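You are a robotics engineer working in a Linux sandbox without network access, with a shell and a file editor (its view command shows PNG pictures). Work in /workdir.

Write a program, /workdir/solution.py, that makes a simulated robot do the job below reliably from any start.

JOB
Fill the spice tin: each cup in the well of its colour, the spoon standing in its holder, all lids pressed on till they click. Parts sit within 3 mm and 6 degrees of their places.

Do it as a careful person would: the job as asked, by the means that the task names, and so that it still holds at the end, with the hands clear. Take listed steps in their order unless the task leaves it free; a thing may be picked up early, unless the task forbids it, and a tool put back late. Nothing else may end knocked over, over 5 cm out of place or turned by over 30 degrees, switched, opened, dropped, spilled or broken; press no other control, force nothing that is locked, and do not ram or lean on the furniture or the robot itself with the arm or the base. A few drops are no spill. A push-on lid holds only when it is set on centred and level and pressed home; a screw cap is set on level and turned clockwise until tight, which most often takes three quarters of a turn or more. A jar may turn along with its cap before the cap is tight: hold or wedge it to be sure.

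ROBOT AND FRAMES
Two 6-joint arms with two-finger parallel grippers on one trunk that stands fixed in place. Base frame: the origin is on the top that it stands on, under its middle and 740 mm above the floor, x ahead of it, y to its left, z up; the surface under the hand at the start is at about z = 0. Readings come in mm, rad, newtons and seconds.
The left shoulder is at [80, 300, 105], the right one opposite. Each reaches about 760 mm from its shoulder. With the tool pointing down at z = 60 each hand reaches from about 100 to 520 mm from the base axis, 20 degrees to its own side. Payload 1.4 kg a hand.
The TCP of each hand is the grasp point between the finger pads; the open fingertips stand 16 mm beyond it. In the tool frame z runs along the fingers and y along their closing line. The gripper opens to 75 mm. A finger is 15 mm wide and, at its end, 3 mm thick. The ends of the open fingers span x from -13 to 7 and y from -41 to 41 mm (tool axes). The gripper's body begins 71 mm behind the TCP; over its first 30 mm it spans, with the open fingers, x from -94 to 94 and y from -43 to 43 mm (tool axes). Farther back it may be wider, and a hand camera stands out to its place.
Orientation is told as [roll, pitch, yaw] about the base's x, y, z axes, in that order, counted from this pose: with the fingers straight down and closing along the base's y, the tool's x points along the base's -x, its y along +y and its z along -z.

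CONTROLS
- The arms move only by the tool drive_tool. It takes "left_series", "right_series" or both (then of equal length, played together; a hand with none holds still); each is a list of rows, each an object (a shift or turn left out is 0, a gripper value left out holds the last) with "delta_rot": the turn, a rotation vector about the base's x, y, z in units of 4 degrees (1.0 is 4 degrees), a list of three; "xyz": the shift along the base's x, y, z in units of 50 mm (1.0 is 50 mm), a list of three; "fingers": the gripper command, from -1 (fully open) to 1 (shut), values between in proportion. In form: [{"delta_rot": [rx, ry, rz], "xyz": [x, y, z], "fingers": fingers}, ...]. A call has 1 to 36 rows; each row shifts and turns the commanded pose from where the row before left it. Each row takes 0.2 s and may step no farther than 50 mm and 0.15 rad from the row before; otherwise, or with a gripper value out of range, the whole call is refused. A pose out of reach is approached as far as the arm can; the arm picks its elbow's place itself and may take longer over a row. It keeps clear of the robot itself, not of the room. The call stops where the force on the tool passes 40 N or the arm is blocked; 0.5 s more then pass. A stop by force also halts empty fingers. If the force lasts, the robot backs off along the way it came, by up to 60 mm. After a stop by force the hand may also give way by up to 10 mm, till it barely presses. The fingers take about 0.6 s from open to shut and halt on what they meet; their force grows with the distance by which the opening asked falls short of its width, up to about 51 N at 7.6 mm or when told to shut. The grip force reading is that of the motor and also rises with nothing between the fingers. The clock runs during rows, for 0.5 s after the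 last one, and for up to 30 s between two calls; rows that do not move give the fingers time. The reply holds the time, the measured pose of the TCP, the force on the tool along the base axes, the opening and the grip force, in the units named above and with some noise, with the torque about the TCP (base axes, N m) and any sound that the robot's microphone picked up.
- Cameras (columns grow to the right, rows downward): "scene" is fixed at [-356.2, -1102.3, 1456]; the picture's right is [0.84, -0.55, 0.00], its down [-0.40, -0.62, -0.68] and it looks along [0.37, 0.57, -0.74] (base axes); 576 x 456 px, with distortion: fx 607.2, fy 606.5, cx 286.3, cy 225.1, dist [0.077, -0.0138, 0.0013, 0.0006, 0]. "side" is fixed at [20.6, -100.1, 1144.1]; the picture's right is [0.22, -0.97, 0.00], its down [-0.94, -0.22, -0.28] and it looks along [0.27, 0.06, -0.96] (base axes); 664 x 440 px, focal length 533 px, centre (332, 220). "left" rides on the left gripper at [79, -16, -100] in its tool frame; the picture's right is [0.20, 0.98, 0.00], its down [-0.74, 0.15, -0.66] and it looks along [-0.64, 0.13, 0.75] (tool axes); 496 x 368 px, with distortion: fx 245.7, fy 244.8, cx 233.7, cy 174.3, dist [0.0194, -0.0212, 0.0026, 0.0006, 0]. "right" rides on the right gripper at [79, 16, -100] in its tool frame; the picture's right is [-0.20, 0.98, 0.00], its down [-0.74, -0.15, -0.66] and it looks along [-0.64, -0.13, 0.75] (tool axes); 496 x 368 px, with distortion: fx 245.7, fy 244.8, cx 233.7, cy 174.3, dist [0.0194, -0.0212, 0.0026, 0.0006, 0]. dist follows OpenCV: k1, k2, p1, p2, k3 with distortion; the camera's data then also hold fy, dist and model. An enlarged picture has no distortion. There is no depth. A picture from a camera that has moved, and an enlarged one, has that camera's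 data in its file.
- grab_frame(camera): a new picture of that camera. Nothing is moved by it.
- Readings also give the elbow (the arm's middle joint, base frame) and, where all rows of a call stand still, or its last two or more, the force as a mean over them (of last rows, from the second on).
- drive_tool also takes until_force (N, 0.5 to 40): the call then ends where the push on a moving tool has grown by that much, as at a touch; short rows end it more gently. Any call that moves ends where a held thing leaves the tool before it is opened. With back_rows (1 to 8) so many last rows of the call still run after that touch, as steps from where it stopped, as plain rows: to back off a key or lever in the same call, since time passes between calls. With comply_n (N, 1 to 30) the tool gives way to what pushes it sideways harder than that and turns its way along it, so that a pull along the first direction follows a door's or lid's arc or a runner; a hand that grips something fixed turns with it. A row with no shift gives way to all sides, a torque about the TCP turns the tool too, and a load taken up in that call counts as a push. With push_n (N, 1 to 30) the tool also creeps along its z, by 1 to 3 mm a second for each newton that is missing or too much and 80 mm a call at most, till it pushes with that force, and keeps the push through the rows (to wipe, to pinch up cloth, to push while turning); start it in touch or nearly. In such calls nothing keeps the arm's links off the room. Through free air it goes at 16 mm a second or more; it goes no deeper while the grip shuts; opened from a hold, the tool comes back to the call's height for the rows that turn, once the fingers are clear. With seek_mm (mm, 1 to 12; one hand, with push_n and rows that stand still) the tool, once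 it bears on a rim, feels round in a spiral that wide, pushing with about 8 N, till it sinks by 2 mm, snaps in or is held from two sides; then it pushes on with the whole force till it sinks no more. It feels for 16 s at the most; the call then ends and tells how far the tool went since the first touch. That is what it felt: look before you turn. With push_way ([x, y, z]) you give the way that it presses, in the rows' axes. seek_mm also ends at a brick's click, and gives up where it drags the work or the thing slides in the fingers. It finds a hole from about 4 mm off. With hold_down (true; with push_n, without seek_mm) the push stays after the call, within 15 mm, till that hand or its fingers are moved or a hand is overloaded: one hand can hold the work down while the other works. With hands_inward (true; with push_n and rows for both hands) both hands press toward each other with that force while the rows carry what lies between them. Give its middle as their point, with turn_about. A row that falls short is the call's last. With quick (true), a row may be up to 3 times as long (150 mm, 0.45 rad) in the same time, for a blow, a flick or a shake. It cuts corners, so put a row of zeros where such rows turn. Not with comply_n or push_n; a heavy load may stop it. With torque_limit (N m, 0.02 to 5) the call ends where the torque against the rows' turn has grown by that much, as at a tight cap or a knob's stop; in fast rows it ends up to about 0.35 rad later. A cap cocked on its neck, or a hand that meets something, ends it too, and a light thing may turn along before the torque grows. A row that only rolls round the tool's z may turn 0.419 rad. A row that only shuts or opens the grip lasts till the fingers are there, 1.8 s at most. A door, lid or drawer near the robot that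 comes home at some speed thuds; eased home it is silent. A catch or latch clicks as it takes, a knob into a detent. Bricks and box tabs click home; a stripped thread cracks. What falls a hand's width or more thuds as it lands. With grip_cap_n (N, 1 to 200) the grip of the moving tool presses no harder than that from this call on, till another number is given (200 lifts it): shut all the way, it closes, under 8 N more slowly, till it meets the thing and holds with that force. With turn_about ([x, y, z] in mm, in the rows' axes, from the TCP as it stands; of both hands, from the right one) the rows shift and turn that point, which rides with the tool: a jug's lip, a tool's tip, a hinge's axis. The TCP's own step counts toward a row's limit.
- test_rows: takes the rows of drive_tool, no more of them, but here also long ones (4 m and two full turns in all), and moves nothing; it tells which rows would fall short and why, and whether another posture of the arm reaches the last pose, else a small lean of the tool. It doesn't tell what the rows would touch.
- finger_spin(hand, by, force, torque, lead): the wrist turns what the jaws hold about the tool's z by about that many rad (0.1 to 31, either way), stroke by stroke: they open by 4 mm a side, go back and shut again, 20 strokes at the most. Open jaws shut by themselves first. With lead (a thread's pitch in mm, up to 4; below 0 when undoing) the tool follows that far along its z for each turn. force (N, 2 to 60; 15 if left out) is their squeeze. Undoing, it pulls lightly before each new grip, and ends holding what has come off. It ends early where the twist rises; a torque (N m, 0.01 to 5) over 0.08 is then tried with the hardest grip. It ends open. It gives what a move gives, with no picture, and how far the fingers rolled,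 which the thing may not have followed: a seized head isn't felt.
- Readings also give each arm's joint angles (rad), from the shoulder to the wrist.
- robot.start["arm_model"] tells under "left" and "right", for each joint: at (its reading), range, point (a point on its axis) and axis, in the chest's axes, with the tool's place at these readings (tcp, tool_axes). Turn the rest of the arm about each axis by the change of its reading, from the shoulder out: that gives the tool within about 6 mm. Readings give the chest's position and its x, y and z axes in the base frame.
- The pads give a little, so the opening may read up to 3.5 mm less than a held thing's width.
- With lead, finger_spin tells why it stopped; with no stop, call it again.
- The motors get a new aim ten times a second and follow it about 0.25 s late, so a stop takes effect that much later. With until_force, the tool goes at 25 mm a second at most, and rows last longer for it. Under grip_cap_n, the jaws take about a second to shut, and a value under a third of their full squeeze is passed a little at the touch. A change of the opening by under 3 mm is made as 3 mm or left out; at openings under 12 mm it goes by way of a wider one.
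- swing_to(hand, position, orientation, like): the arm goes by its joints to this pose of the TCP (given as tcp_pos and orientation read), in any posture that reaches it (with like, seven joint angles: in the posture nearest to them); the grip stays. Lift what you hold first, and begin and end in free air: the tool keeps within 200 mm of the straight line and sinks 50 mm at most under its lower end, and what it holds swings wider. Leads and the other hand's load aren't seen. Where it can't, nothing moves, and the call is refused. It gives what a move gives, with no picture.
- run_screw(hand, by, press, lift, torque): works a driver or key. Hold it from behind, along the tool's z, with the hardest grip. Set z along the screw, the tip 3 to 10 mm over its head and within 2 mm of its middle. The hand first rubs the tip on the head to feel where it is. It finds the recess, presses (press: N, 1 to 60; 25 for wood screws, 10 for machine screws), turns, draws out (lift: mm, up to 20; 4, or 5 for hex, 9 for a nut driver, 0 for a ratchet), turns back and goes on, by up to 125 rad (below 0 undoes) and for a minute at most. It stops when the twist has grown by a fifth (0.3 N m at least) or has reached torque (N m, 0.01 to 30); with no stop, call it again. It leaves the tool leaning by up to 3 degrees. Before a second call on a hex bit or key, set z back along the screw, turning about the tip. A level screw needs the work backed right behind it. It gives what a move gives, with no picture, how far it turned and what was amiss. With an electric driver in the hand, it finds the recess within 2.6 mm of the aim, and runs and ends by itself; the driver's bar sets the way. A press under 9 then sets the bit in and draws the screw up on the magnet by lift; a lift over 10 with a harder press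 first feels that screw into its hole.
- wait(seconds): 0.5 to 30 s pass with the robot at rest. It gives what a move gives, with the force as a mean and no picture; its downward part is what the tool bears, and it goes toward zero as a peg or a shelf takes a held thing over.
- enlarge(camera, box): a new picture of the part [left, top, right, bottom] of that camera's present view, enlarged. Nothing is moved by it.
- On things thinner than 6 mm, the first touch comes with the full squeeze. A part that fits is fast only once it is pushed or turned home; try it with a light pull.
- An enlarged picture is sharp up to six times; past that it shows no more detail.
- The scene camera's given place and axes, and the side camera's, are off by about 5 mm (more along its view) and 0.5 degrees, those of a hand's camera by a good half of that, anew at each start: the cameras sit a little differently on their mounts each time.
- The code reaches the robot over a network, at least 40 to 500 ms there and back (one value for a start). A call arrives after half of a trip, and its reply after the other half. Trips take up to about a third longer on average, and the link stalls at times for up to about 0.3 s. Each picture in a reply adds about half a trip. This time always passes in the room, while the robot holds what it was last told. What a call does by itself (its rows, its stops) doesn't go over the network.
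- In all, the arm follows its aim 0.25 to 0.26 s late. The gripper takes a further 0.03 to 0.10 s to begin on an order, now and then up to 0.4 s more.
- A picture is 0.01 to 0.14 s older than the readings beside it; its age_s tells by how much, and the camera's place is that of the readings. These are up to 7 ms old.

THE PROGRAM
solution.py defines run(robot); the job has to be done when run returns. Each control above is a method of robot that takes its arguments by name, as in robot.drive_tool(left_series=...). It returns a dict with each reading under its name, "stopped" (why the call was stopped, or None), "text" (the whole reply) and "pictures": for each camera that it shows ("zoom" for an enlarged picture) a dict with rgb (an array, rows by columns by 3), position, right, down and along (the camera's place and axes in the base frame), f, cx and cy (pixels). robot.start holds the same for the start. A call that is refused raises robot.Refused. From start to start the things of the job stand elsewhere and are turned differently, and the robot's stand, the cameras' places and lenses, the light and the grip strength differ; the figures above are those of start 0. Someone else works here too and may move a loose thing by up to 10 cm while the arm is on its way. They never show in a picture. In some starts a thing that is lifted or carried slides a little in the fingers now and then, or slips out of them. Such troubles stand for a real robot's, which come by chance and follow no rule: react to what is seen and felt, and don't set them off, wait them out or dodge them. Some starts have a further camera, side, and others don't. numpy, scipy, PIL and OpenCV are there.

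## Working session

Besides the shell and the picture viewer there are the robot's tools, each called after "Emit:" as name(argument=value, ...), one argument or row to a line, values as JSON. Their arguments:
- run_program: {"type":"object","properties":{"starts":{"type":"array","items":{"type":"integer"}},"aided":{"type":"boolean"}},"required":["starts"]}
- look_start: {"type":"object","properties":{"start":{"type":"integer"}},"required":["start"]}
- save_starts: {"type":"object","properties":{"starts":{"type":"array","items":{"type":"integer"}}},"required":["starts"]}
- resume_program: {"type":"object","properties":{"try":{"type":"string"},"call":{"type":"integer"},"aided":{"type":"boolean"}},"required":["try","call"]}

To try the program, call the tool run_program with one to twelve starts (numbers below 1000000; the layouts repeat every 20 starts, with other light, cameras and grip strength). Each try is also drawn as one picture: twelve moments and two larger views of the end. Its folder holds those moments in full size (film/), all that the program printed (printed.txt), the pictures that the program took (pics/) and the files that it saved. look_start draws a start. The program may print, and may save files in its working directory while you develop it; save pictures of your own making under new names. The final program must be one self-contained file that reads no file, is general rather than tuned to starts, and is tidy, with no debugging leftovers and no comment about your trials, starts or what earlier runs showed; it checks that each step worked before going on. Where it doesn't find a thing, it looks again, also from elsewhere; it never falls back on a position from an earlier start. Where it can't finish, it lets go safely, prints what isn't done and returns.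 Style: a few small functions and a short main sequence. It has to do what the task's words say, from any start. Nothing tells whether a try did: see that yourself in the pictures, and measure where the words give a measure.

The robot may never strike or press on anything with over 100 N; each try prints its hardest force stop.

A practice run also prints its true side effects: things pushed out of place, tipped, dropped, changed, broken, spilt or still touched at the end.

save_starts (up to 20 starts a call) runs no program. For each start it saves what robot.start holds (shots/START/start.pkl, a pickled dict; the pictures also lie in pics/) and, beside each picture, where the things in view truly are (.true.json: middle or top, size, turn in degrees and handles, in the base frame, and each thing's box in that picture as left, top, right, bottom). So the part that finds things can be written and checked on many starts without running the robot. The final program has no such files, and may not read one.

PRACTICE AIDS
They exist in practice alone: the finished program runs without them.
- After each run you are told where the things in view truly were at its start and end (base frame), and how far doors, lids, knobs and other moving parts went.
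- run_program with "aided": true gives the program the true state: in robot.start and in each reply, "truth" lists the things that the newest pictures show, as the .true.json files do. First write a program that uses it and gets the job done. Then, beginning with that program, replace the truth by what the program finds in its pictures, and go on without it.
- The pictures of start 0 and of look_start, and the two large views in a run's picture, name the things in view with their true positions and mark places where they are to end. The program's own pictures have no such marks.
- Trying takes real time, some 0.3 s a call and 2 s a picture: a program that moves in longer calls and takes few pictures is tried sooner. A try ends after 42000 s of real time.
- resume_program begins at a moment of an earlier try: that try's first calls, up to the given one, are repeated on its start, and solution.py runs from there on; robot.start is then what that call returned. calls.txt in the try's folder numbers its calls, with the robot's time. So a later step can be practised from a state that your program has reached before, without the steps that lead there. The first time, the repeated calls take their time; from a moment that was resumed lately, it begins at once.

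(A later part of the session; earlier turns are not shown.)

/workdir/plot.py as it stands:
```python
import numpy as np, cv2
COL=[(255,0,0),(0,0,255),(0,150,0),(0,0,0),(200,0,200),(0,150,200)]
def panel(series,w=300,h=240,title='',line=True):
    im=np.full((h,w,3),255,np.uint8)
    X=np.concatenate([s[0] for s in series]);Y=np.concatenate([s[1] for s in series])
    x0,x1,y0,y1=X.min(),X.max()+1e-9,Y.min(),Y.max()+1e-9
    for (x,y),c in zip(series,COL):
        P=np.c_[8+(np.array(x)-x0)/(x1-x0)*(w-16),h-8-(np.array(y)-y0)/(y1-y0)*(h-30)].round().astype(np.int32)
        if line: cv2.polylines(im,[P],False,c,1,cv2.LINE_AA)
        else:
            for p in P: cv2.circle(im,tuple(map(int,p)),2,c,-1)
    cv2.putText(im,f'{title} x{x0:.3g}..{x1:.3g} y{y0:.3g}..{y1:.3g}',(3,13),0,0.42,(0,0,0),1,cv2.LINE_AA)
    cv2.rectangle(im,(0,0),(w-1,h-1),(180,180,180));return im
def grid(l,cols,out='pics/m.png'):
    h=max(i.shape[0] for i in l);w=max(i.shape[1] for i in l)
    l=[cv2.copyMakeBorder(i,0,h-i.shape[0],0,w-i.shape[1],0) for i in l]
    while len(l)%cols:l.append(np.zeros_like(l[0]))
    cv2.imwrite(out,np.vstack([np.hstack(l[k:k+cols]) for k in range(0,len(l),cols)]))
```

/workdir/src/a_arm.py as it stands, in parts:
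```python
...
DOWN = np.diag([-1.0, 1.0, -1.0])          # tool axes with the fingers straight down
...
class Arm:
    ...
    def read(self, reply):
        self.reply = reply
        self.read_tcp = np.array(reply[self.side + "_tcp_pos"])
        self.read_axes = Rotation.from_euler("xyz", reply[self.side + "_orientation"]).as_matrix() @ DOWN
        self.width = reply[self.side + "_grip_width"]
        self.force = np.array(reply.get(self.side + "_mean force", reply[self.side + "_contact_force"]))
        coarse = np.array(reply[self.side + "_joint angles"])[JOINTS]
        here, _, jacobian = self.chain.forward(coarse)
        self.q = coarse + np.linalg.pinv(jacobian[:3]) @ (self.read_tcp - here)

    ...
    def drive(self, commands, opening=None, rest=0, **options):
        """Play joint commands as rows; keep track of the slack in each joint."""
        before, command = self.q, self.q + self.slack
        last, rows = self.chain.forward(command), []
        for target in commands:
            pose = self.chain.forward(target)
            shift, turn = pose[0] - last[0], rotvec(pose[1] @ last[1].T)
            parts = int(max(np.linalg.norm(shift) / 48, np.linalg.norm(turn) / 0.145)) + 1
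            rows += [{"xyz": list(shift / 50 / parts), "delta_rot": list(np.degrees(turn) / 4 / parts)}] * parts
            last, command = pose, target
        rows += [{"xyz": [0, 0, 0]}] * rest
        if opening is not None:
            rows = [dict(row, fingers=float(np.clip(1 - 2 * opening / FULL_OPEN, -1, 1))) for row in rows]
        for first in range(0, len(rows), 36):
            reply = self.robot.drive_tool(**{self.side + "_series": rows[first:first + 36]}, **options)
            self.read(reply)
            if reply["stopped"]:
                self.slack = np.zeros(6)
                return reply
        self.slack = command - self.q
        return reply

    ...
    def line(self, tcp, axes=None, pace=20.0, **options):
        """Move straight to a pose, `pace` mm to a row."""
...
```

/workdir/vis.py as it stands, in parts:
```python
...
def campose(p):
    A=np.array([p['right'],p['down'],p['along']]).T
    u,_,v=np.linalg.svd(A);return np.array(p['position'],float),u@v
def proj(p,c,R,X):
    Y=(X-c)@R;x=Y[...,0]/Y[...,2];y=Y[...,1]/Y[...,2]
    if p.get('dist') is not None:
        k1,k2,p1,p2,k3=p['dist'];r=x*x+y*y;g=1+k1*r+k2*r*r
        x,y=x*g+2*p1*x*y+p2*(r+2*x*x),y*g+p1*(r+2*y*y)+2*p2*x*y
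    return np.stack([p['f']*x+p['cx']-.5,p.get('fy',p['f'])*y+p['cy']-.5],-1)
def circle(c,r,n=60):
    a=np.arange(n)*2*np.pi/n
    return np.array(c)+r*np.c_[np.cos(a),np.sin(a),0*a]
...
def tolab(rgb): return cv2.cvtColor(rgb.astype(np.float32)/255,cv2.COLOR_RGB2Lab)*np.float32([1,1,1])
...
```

View /workdir/pics/m.jpg

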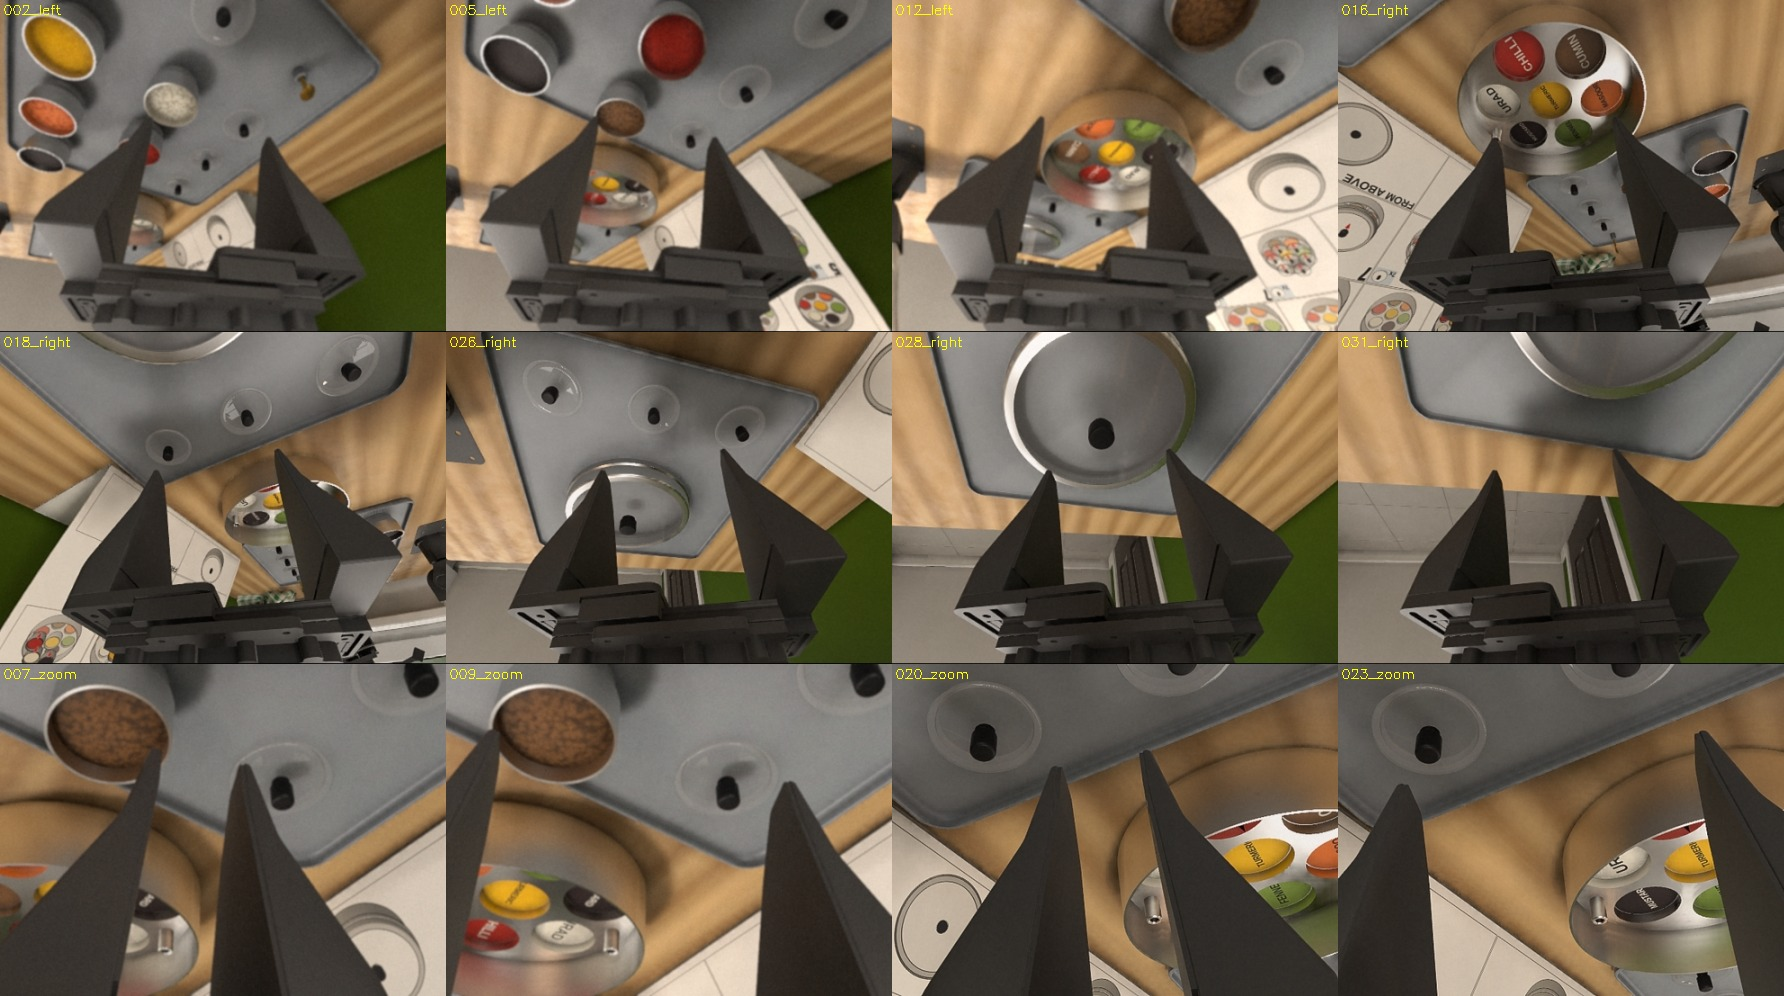

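```bash
cd /workdir
cat > f1.py <<'E'
import pickle,glob,numpy as np,cv2,sys
sys.path.insert(0,'src')
from plot import grid
out=[]
for side in ('left','right'):
  for st in (2,5):
    d=pickle.load(open(f'runs/008_start{st}/log.pkl','rb'))
    z=[l['r']['pictures']['zoom'] for l in d['log'] if l['name']=='enlarge' and l['kw']['camera']==side]
    for p in z:
        im=(255*(p['rgb']/255.)**.55).astype(np.uint8)[...,::-1]
        out.append(im.copy())
    print({k:v for k,v in z[0].items() if k!='rgb'})
    f=[l['r']['pictures'][side] for l in d['log'] if l['name']=='grab_frame' and l['kw']['camera']==side]
    print({k:v for k,v in f[0].items() if k!='rgb'})
    out.append((255*(np.max([p['rgb'] for p in f],0)/255.)**.55).astype(np.uint8)[...,::-1].copy())
grid(out,3,'pics/m.jpg')
E
python f1.py
```

```text
{'position': array([244.4, 238.9, 232.4]), 'right': array([ 0.8492,  0.5271, -0.0314]), 'down': array([ 0.3694, -0.5504,  0.7487]), 'along': array([ 0.3774, -0.6474, -0.6621]), 'f': 610.5, 'cx': 220.2, 'cy': 185.5, 'age_s': 0.103}
{'position': array([262.7, 410.7, 232.1]), 'right': array([ 0.8518,  0.5233, -0.0256]), 'down': array([ 0.3604, -0.5497,  0.7536]), 'along': array([ 0.3803, -0.6511, -0.6568]), 'f': 245.7, 'cx': 233.7, 'cy': 174.3, 'fy': 244.8, 'dist': array([ 0.0194, -0.0212,  0.0026,  0.0006,  0.    ]), 'model': 'radial', 'age_s': 0.11}
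{'position': array([243.4, 238. , 232.4]), 'right': array([ 0.8559,  0.5166, -0.0272]), 'down': array([ 0.3589, -0.5551,  0.7504]), 'along': array([ 0.3726, -0.652 , -0.6604]), 'f': 610.5, 'cx': 220.2, 'cy': 185.5, 'age_s': 0.039}
{'position': array([261.9, 410.6, 231.6]), 'right': array([ 0.8503,  0.5257, -0.0234]), 'down': array([ 0.3598, -0.5483,  0.7549]), 'along': array([ 0.384 , -0.6504, -0.6554]), 'f': 245.7, 'cx': 233.7, 'cy': 174.3, 'fy': 244.8, 'dist': array([ 0.0194, -0.0212,  0.0026,  0.0006,  0.    ]), 'model': 'radial', 'age_s': 0.016}
{'position': array([ 280.5, -419.2,  232.9]), 'right': array([-0.8523,  0.522 ,  0.0338]), 'down': array([0.3666, 0.5498, 0.7507]), 'along': array([ 0.3733,  0.6521, -0.6599]), 'f': 610.5, 'cx': 220.2, 'cy': 185.5, 'age_s': 0.098}
{'position': array([ 263.3, -229.8,  232. ]), 'right': array([-0.8529,  0.5213,  0.0304]), 'down': array([0.3622, 0.5487, 0.7535]), 'along': array([ 0.3761,  0.6536, -0.6568]), 'f': 245.7, 'cx': 233.7, 'cy': 174.3, 'fy': 244.8, 'dist': array([ 0.0194, -0.0212,  0.0026,  0.0006,  0.    ]), 'model': 'radial', 'age_s': 0.115}
{'position': array([ 279.8, -422. ,  232.8]), 'right': array([-0.8502,  0.5253,  0.0332]), 'down': array([0.3674, 0.5471, 0.752 ]), 'along': array([ 0.3768,  0.6516, -0.6582]), 'f': 610.5, 'cx': 220.2, 'cy': 185.5, 'age_s': 0.015}
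{'position': array([ 261.8, -228.7,  231.3]), 'right': array([-0.8524,  0.5218,  0.033 ]), 'down': array([0.3662, 0.5507, 0.7502]), 'along': array([ 0.3733,  0.6515, -0.6604]), 'f': 245.7, 'cx': 233.7, 'cy': 174.3, 'fy': 244.8, 'dist': array([ 0.0194, -0.0212,  0.0026,  0.0006,  0.    ]), 'model': 'radial', 'age_s': 0.036}
```

View /workdir/pics/m.jpg

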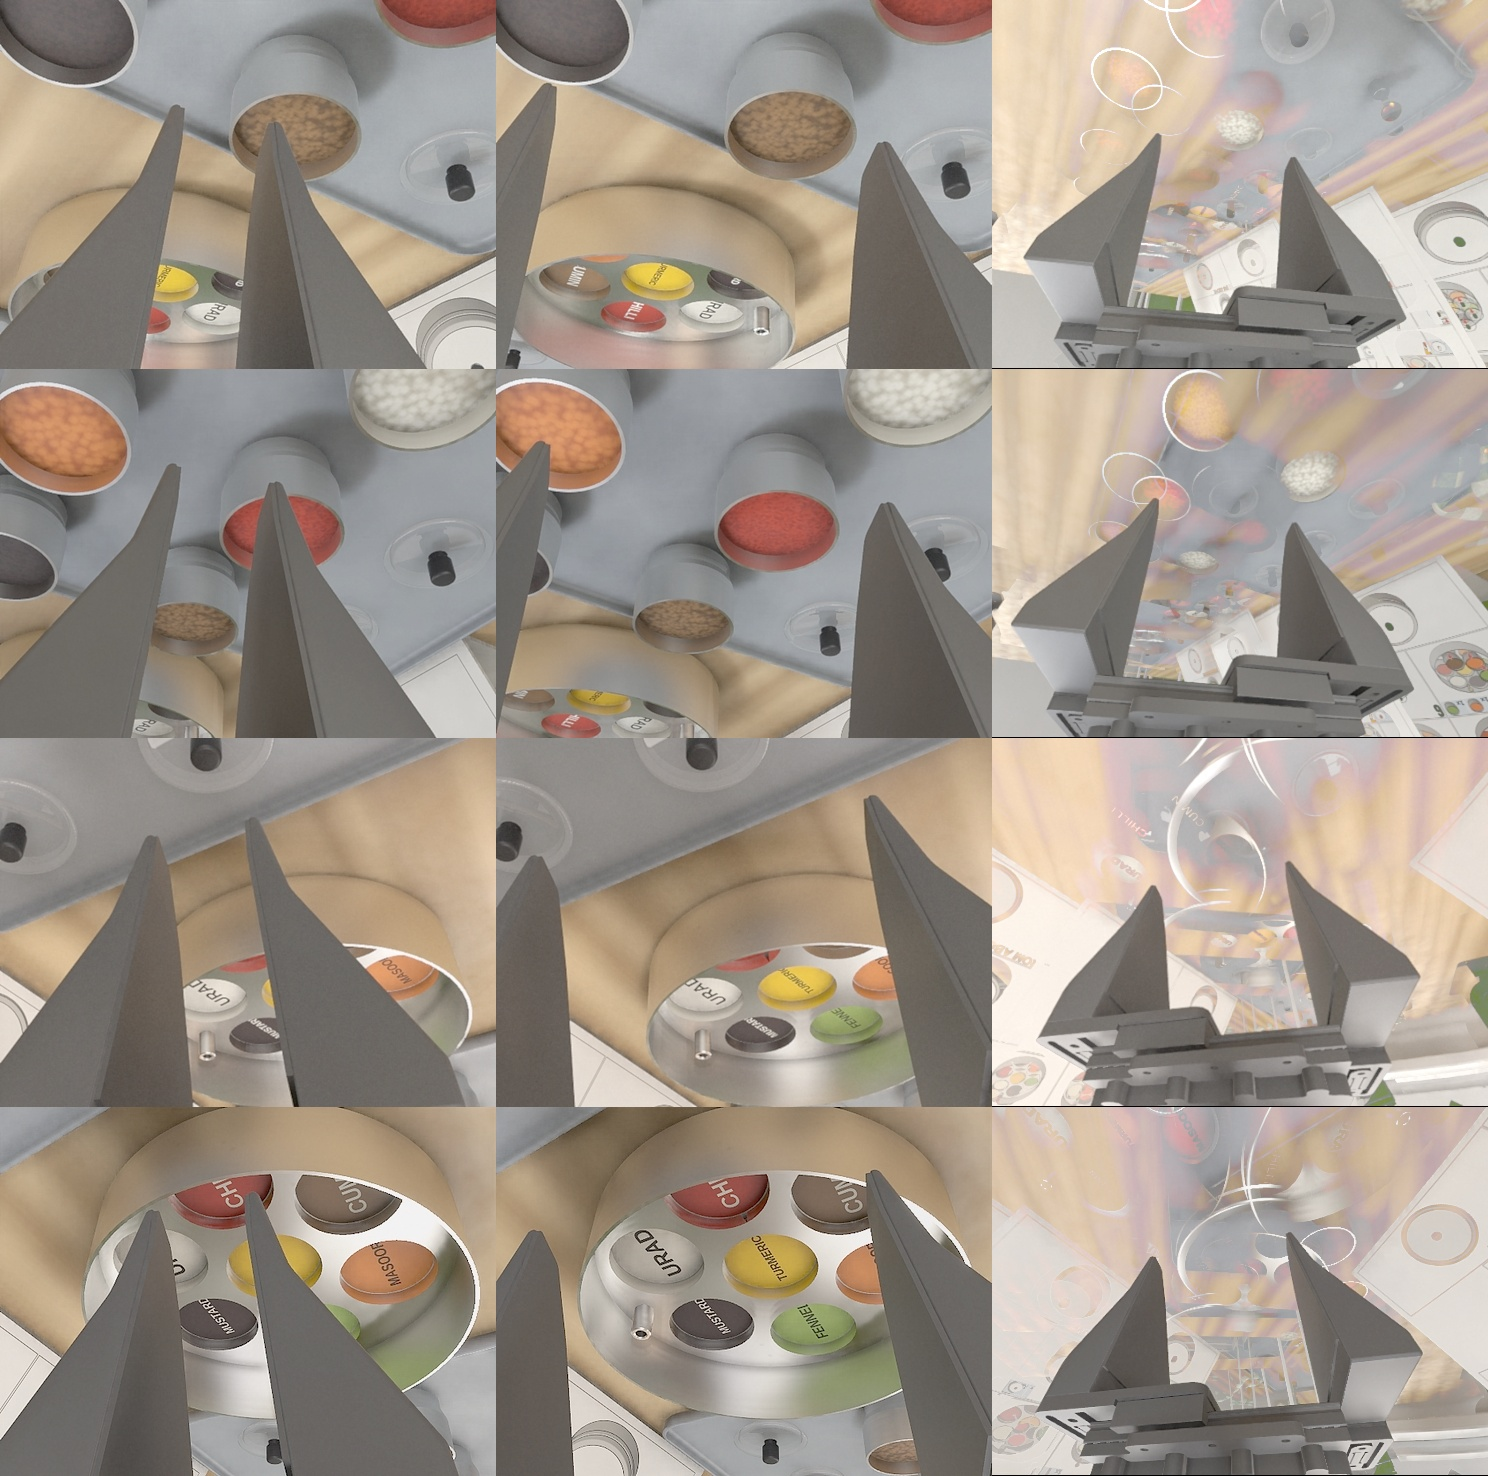

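```bash
cd /workdir && cat > f2.py <<'E'
import pickle,glob,numpy as np,cv2,sys
exec(open('src/a_arm.py').read())
from plot import grid
from vis import proj,campose,tolab
from scipy.optimize import least_squares
D=[]
for f in sorted(glob.glob('runs/008_start*/log.pkl')):
    d=pickle.load(open(f,'rb'))
    for side in('left','right'):
        fr=[];last=None;W=None
        for l in d['log']:
            if l['name']=='drive_tool': last=l['r']
            elif l['kw']['camera']==side:
                p=list(l['r']['pictures'].values())[0]
                Rt=Rotation.from_euler('xyz',last[side+'_orientation']).as_matrix()@DOWN
                c,R=campose(p);c=Rt.T@(c-last[side+'_tcp_pos']);R=Rt.T@R
                fr.append((l['name'],p,c,R,last[side+'_grip_width']))
        g=[x for x in fr if x[0]=='grab_frame'];z=[x for x in fr if x[0]=='enlarge']
        c=np.mean([x[2] for x in fr],0);R=Rotation.from_matrix([x[3] for x in fr]).mean().as_matrix()
        print(f[9:16],side,c.round(2),np.std([x[2] for x in fr],0).round(2),R[:,2].round(4),g[0][1]['f'],[x[4] for x in fr][:4])
        p=dict(g[0][1]);p['rgb']=np.max([x[1]['rgb'] for x in g],0)
        D.append(dict(side=side,c=c,R=R,pics=[(p,np.mean([x[4] for x in g]))]+[(x[1],x[4]) for x in z]))
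pickle.dump(D,open('fing.pkl','wb'))
def ray(d,u,v):
    p=d['pics'][0][0];return d['R']@np.array([(u+.5-p['cx'])/p['f'],(v+.5-p['cy'])/p['f'],1])
d=[x for x in D if x['side']=='left'][0]
im=(255*(d['pics'][0][0]['rgb']/255.)**.55).astype(np.uint8)[110:330,10:430,::-1]
im=cv2.resize(im,None,fx=3.5,fy=3.5,interpolation=cv2.INTER_CUBIC)
for u in range(20,430,20): cv2.putText(im,str(u),(int((u-10)*3.5),12),0,.4,(0,0,255),1);cv2.line(im,(int((u-9.5)*3.5),0),(int((u-9.5)*3.5),770),(255,200,0),1)
for v in range(120,330,20): cv2.putText(im,str(v),(0,int((v-110)*3.5)),0,.4,(0,0,255),1);cv2.line(im,(0,int((v-109.5)*3.5)),(1470,int((v-109.5)*3.5)),(255,200,0),1)
cv2.imwrite('pics/m.jpg',im)
E
python f2.py | head -8
```

```text
start0/ left [ 78.72 -17.14 -99.73] [0.16 0.21 0.2 ] [-0.6428  0.1344  0.7541] 245.7 [74.9, 74.9, 20.4, 74.9]
start0/ right [ 78.    16.59 -99.59] [0.08 0.19 0.17] [-0.6435 -0.1334  0.7538] 245.7 [74.9, 74.9, 19.9, 74.9]
start1/ left [ 78.72 -17.06 -99.76] [0.1  0.19 0.1 ] [-0.6426  0.1329  0.7546] 245.7 [75.0, 75.0, 20.2, 75.0]
start1/ right [ 77.98  16.58 -99.63] [0.18 0.14 0.2 ] [-0.6425 -0.1327  0.7547] 245.7 [75.0, 75.0, 19.7, 75.0]
start10 left [ 78.75 -17.07 -99.8 ] [0.24 0.27 0.18] [-0.6423  0.1346  0.7545] 245.7 [75.0, 75.0, 19.6, 74.8]
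start10 right [ 78.01  16.51 -99.69] [0.06 0.14 0.18] [-0.6435 -0.1323  0.7539] 245.7 [75.0, 75.0, 20.0, 75.0]
start13 left [ 78.79 -17.1  -99.77] [0.11 0.22 0.07] [-0.6428  0.1327  0.7545] 245.7 [75.1, 75.1, 20.4, 75.1]
start13 right [ 78.09  16.36 -99.78] [0.14 0.15 0.2 ] [-0.643  -0.1334  0.7541] 245.7 [75.1, 75.1, 20.0, 74.7]
```

View /workdir/pics/m.jpg

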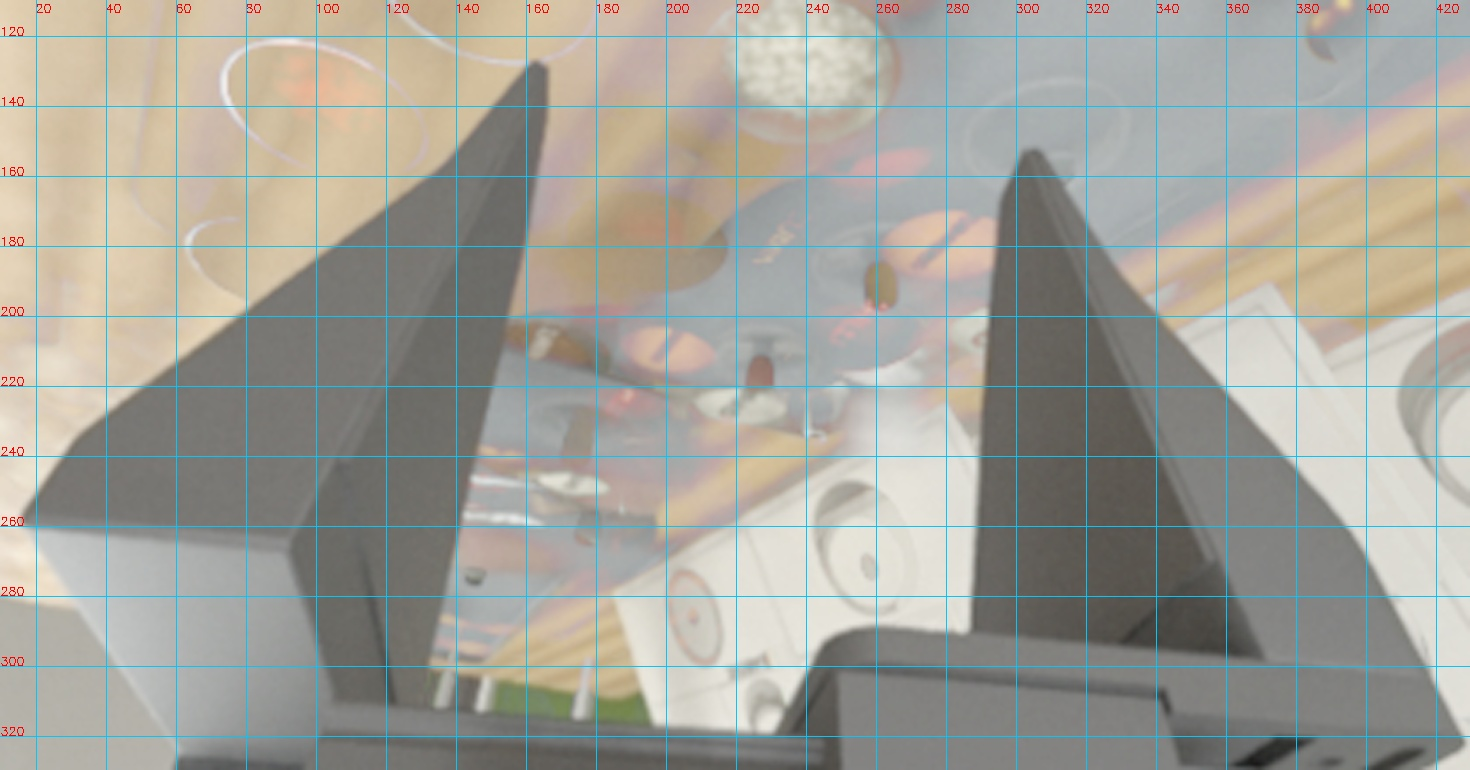

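```bash
cd /workdir && cat > f3.py <<'E'
import pickle,glob,numpy as np,cv2,sys
exec(open('src/a_arm.py').read())
from plot import grid
from vis import proj,campose,tolab
D=pickle.load(open('fing.pkl','rb'));d=D[0];p=d['pics'][0][0]
pairs=[((166,143),(296,166)),((165,128),(303,152.5)),((161,127.5),(307,153)),((137,157),(328,188)),((32,235),(394,260)),((16,258),(428,323))]
V=[]
for a,b in pairs:
    r=least_squares(lambda X:np.r_[proj(p,d['c'],d['R'],X*[1,-1,1])-a,proj(p,d['c'],d['R'],X)-b],[0,40,0.]);print(r.x.round(1),r.fun.round(1));V.append(r.x-[0,37.5,0])
def onplane(u,y):
    r=least_squares(lambda X:proj(p,d['c'],d['R'],np.array([X[0],y,X[1]]))-u,[0,0.]);return r.x.round(1)
print([onplane(u,-37.5) for u in ((132,299),(160,175),(166,143))],[onplane(u,37.5) for u in ((287,290),(292,200),(296,166))])
E
python f3.py
```

```text
[-2.7 37.6 12.2] [-0.1  0.7  0.1 -0.8]
[ 6.2 38.5 13.5] [-0.1  0.3  0.1 -0.3]
[ 6.9 40.4 12.4] [-0.   0.1  0.  -0.1]
[  6.5  44.9 -14. ] [-0.1  0.6  0.1 -0.7]
[ -9.4  74.3 -44.1] [ 0.8 -7.  -1.   8.5]
[ 12.5  57.5 -70. ] [ -1.3  12.1   1.2 -15.2]
[array([-39.5, -54.4]), array([-13.3,  -1.8]), array([-2.1, 12.2])] [array([-44.8, -41.8]), array([-17. ,  -2.6]), array([-3. , 11.8])]
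```

```bash
cd /workdir && cat > f4.py <<'E'
import pickle,glob,numpy as np,cv2,sys
exec(open('src/a_arm.py').read())
from plot import grid
from vis import proj,campose,tolab
D=pickle.load(open('fing.pkl','rb'))
V=np.array([[-30,0,-32],[-3,0,15],[6,1,16],[7,3,15.5],[6.5,7.5,-11],[0,27,-32.]])
segs=[(0,1,12),(1,2,3),(2,3,2),(3,4,8),(4,5,10)]
def pts(V,sg,w):
    X=np.vstack([V[a]+(V[b]-V[a])*((np.arange(n)+.7)/(n+.4))[:,None] for a,b,n in segs])
    T=np.vstack([np.tile(V[b]-V[a],(n,1)) for a,b,n in segs]);k=np.concatenate([[i]*n for i,(a,b,n) in enumerate(segs)])
    return (X+[0,w/2,0])*[1,sg,1],T*[1,sg,1]/np.linalg.norm(T,axis=1)[:,None],k
for d in D: d['lab']=[tolab(p['rgb']) for p,w in d['pics']]
off=np.zeros((len(D),3))
for it,wmm in enumerate((5,4,3,2,1.5,1,1,1)):
    obs=[]
    for i,d in enumerate(D):
        for j,((p,w),lab) in enumerate(zip(d['pics'],d['lab'])):
            if it<4 and j: continue
            for sg in(-1,1):
                X,T,k=pts(V,sg,w);c=d['c']+off[i]
                uv=proj(p,c,d['R'],X);t=proj(p,c,d['R'],X+.1*T)-uv;t/=np.linalg.norm(t,axis=1)[:,None];n=np.c_[t[:,1],-t[:,0]]
                W=wmm*p['f']/130;s=np.arange(-W-3,W+3,.5);P=uv[:,None]+s[None,:,None]*n[:,None]
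                v=cv2.remap(lab,P[...,0].astype(np.float32),P[...,1].astype(np.float32),cv2.INTER_LINEAR)
                g=np.linalg.norm(gaussian_filter1d(v,1.5,axis=1,order=1),axis=2)*2
                m=(g*np.exp(-.5*(s/W)**2))[:,4:-4].argmax(1)+4;r=np.arange(len(m));a,b,cc=g[r,m-1],g[r,m],g[r,m+1]
                dd=s[m]+.5*np.clip(.5*(a-cc)/(a-2*b+cc-1e-9),-1,1)
                ok=(b>3)&(P[...,0].min(1)>1)&(P[...,0].max(1)<494)&(P[...,1].max(1)<366)
                if w<40 and sg*d['c'][1]>0: ok&=k>1
                obs.append((i,j,sg,uv+dd[:,None]*n,n,ok))
    V0=V.copy()
    def res(x):
        V=x[:18].reshape(6,3);o=x[18:].reshape(-1,3);R=[]
        for i,j,sg,e,n,ok in obs:
            d=D[i];p,w=d['pics'][j];R.append((((proj(p,d['c']+o[i],d['R'],pts(V,sg,w)[0])-e)*n).sum(1)*130/p['f'])[ok]/.3)
        return np.concatenate(R+[(V-V0).ravel()/(.01 if it<2 else .4),V[:2,1]*100,o.ravel()/3,o.mean(0)*30])
    r=least_squares(res,np.r_[V.ravel(),off.ravel()],loss='soft_l1',max_nfev=4)
    V=r.x[:18].reshape(6,3);off=r.x[18:].reshape(-1,3);print(it,np.median(np.abs(r.fun))*.3,flush=True)
print(V.round(2));print(np.c_[off[::2],off[1::2]].round(1));print(off[::2].mean(0),off[1::2].mean(0),off.std(0))
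pickle.dump((V,off),open('fing2.pkl','wb'))
out=[]
for i in (0,1,6,7):
  for p,w in D[i]['pics']:
    im=(255*(p['rgb']/255.)**.55).astype(np.uint8)[...,::-1].copy()
    for sg in(-1,1):
        for u in proj(p,D[i]['c']+off[i],D[i]['R'],pts(V,sg,w)[0]): cv2.circle(im,tuple(map(int,u.round())),1,(0,0,255),-1)
    out.append(im)
grid(out[:6],3,'pics/m.jpg')
E
time python f4.py
```

```text
0 0.8085432598669444
1 0.4862395789367689
2 0.3621343364188584
3 0.21534086570017721
4 0.12352704431679679
5 0.09227456572176407
6 0.08976011778042105
7 0.08414143231866811
[[-3.935e+01  1.010e+00 -2.613e+01]
 [-5.650e+00 -1.000e-02  1.588e+01]
 [ 6.700e+00 -8.000e-02  1.603e+01]
 [ 7.170e+00  2.710e+00  1.720e+01]
 [ 7.340e+00  7.670e+00 -1.101e+01]
 [ 7.300e+00  1.964e+01 -3.943e+01]]
[[ 0.1  0.1  3.7  1.6 -0.9  0. ]
 [-0.9 -0.6 -0.2  5.6 -0.1  1.2]
 [ 2.7  1.9  1.5  6.  -2.2 -2.6]
 [ 5.  -0.1 -0.9  3.1  0.8 -2.8]
 [-0.6  0.9 -0.7 -4.8 -1.1  2. ]
 [ 2.6 -0.8  2.2  1.6 -0.8 -4.5]
 [ 5.5 -0.6  0.5  1.5  2.9 -3.1]
 [-2.  -1.2  4.3  3.   3.1 -2.4]
 [ 2.   0.5  2.4  1.9  2.9 -1.4]
 [ 3.   1.2  3.3  3.1 -1.8  1.1]
 [ 5.6  0.3 -3.3  6.4 -3.4 -1.8]
 [-3.2  2.1 -0.8 -1.1  0.4  2.1]]
[1.6577093  0.31168863 0.99968288] [ 2.32394901  0.00496851 -1.01804881] [2.92094316 1.61737711 2.38485293]
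real	0m15.173s
user	0m16.758s
sys	0m0.227s
```

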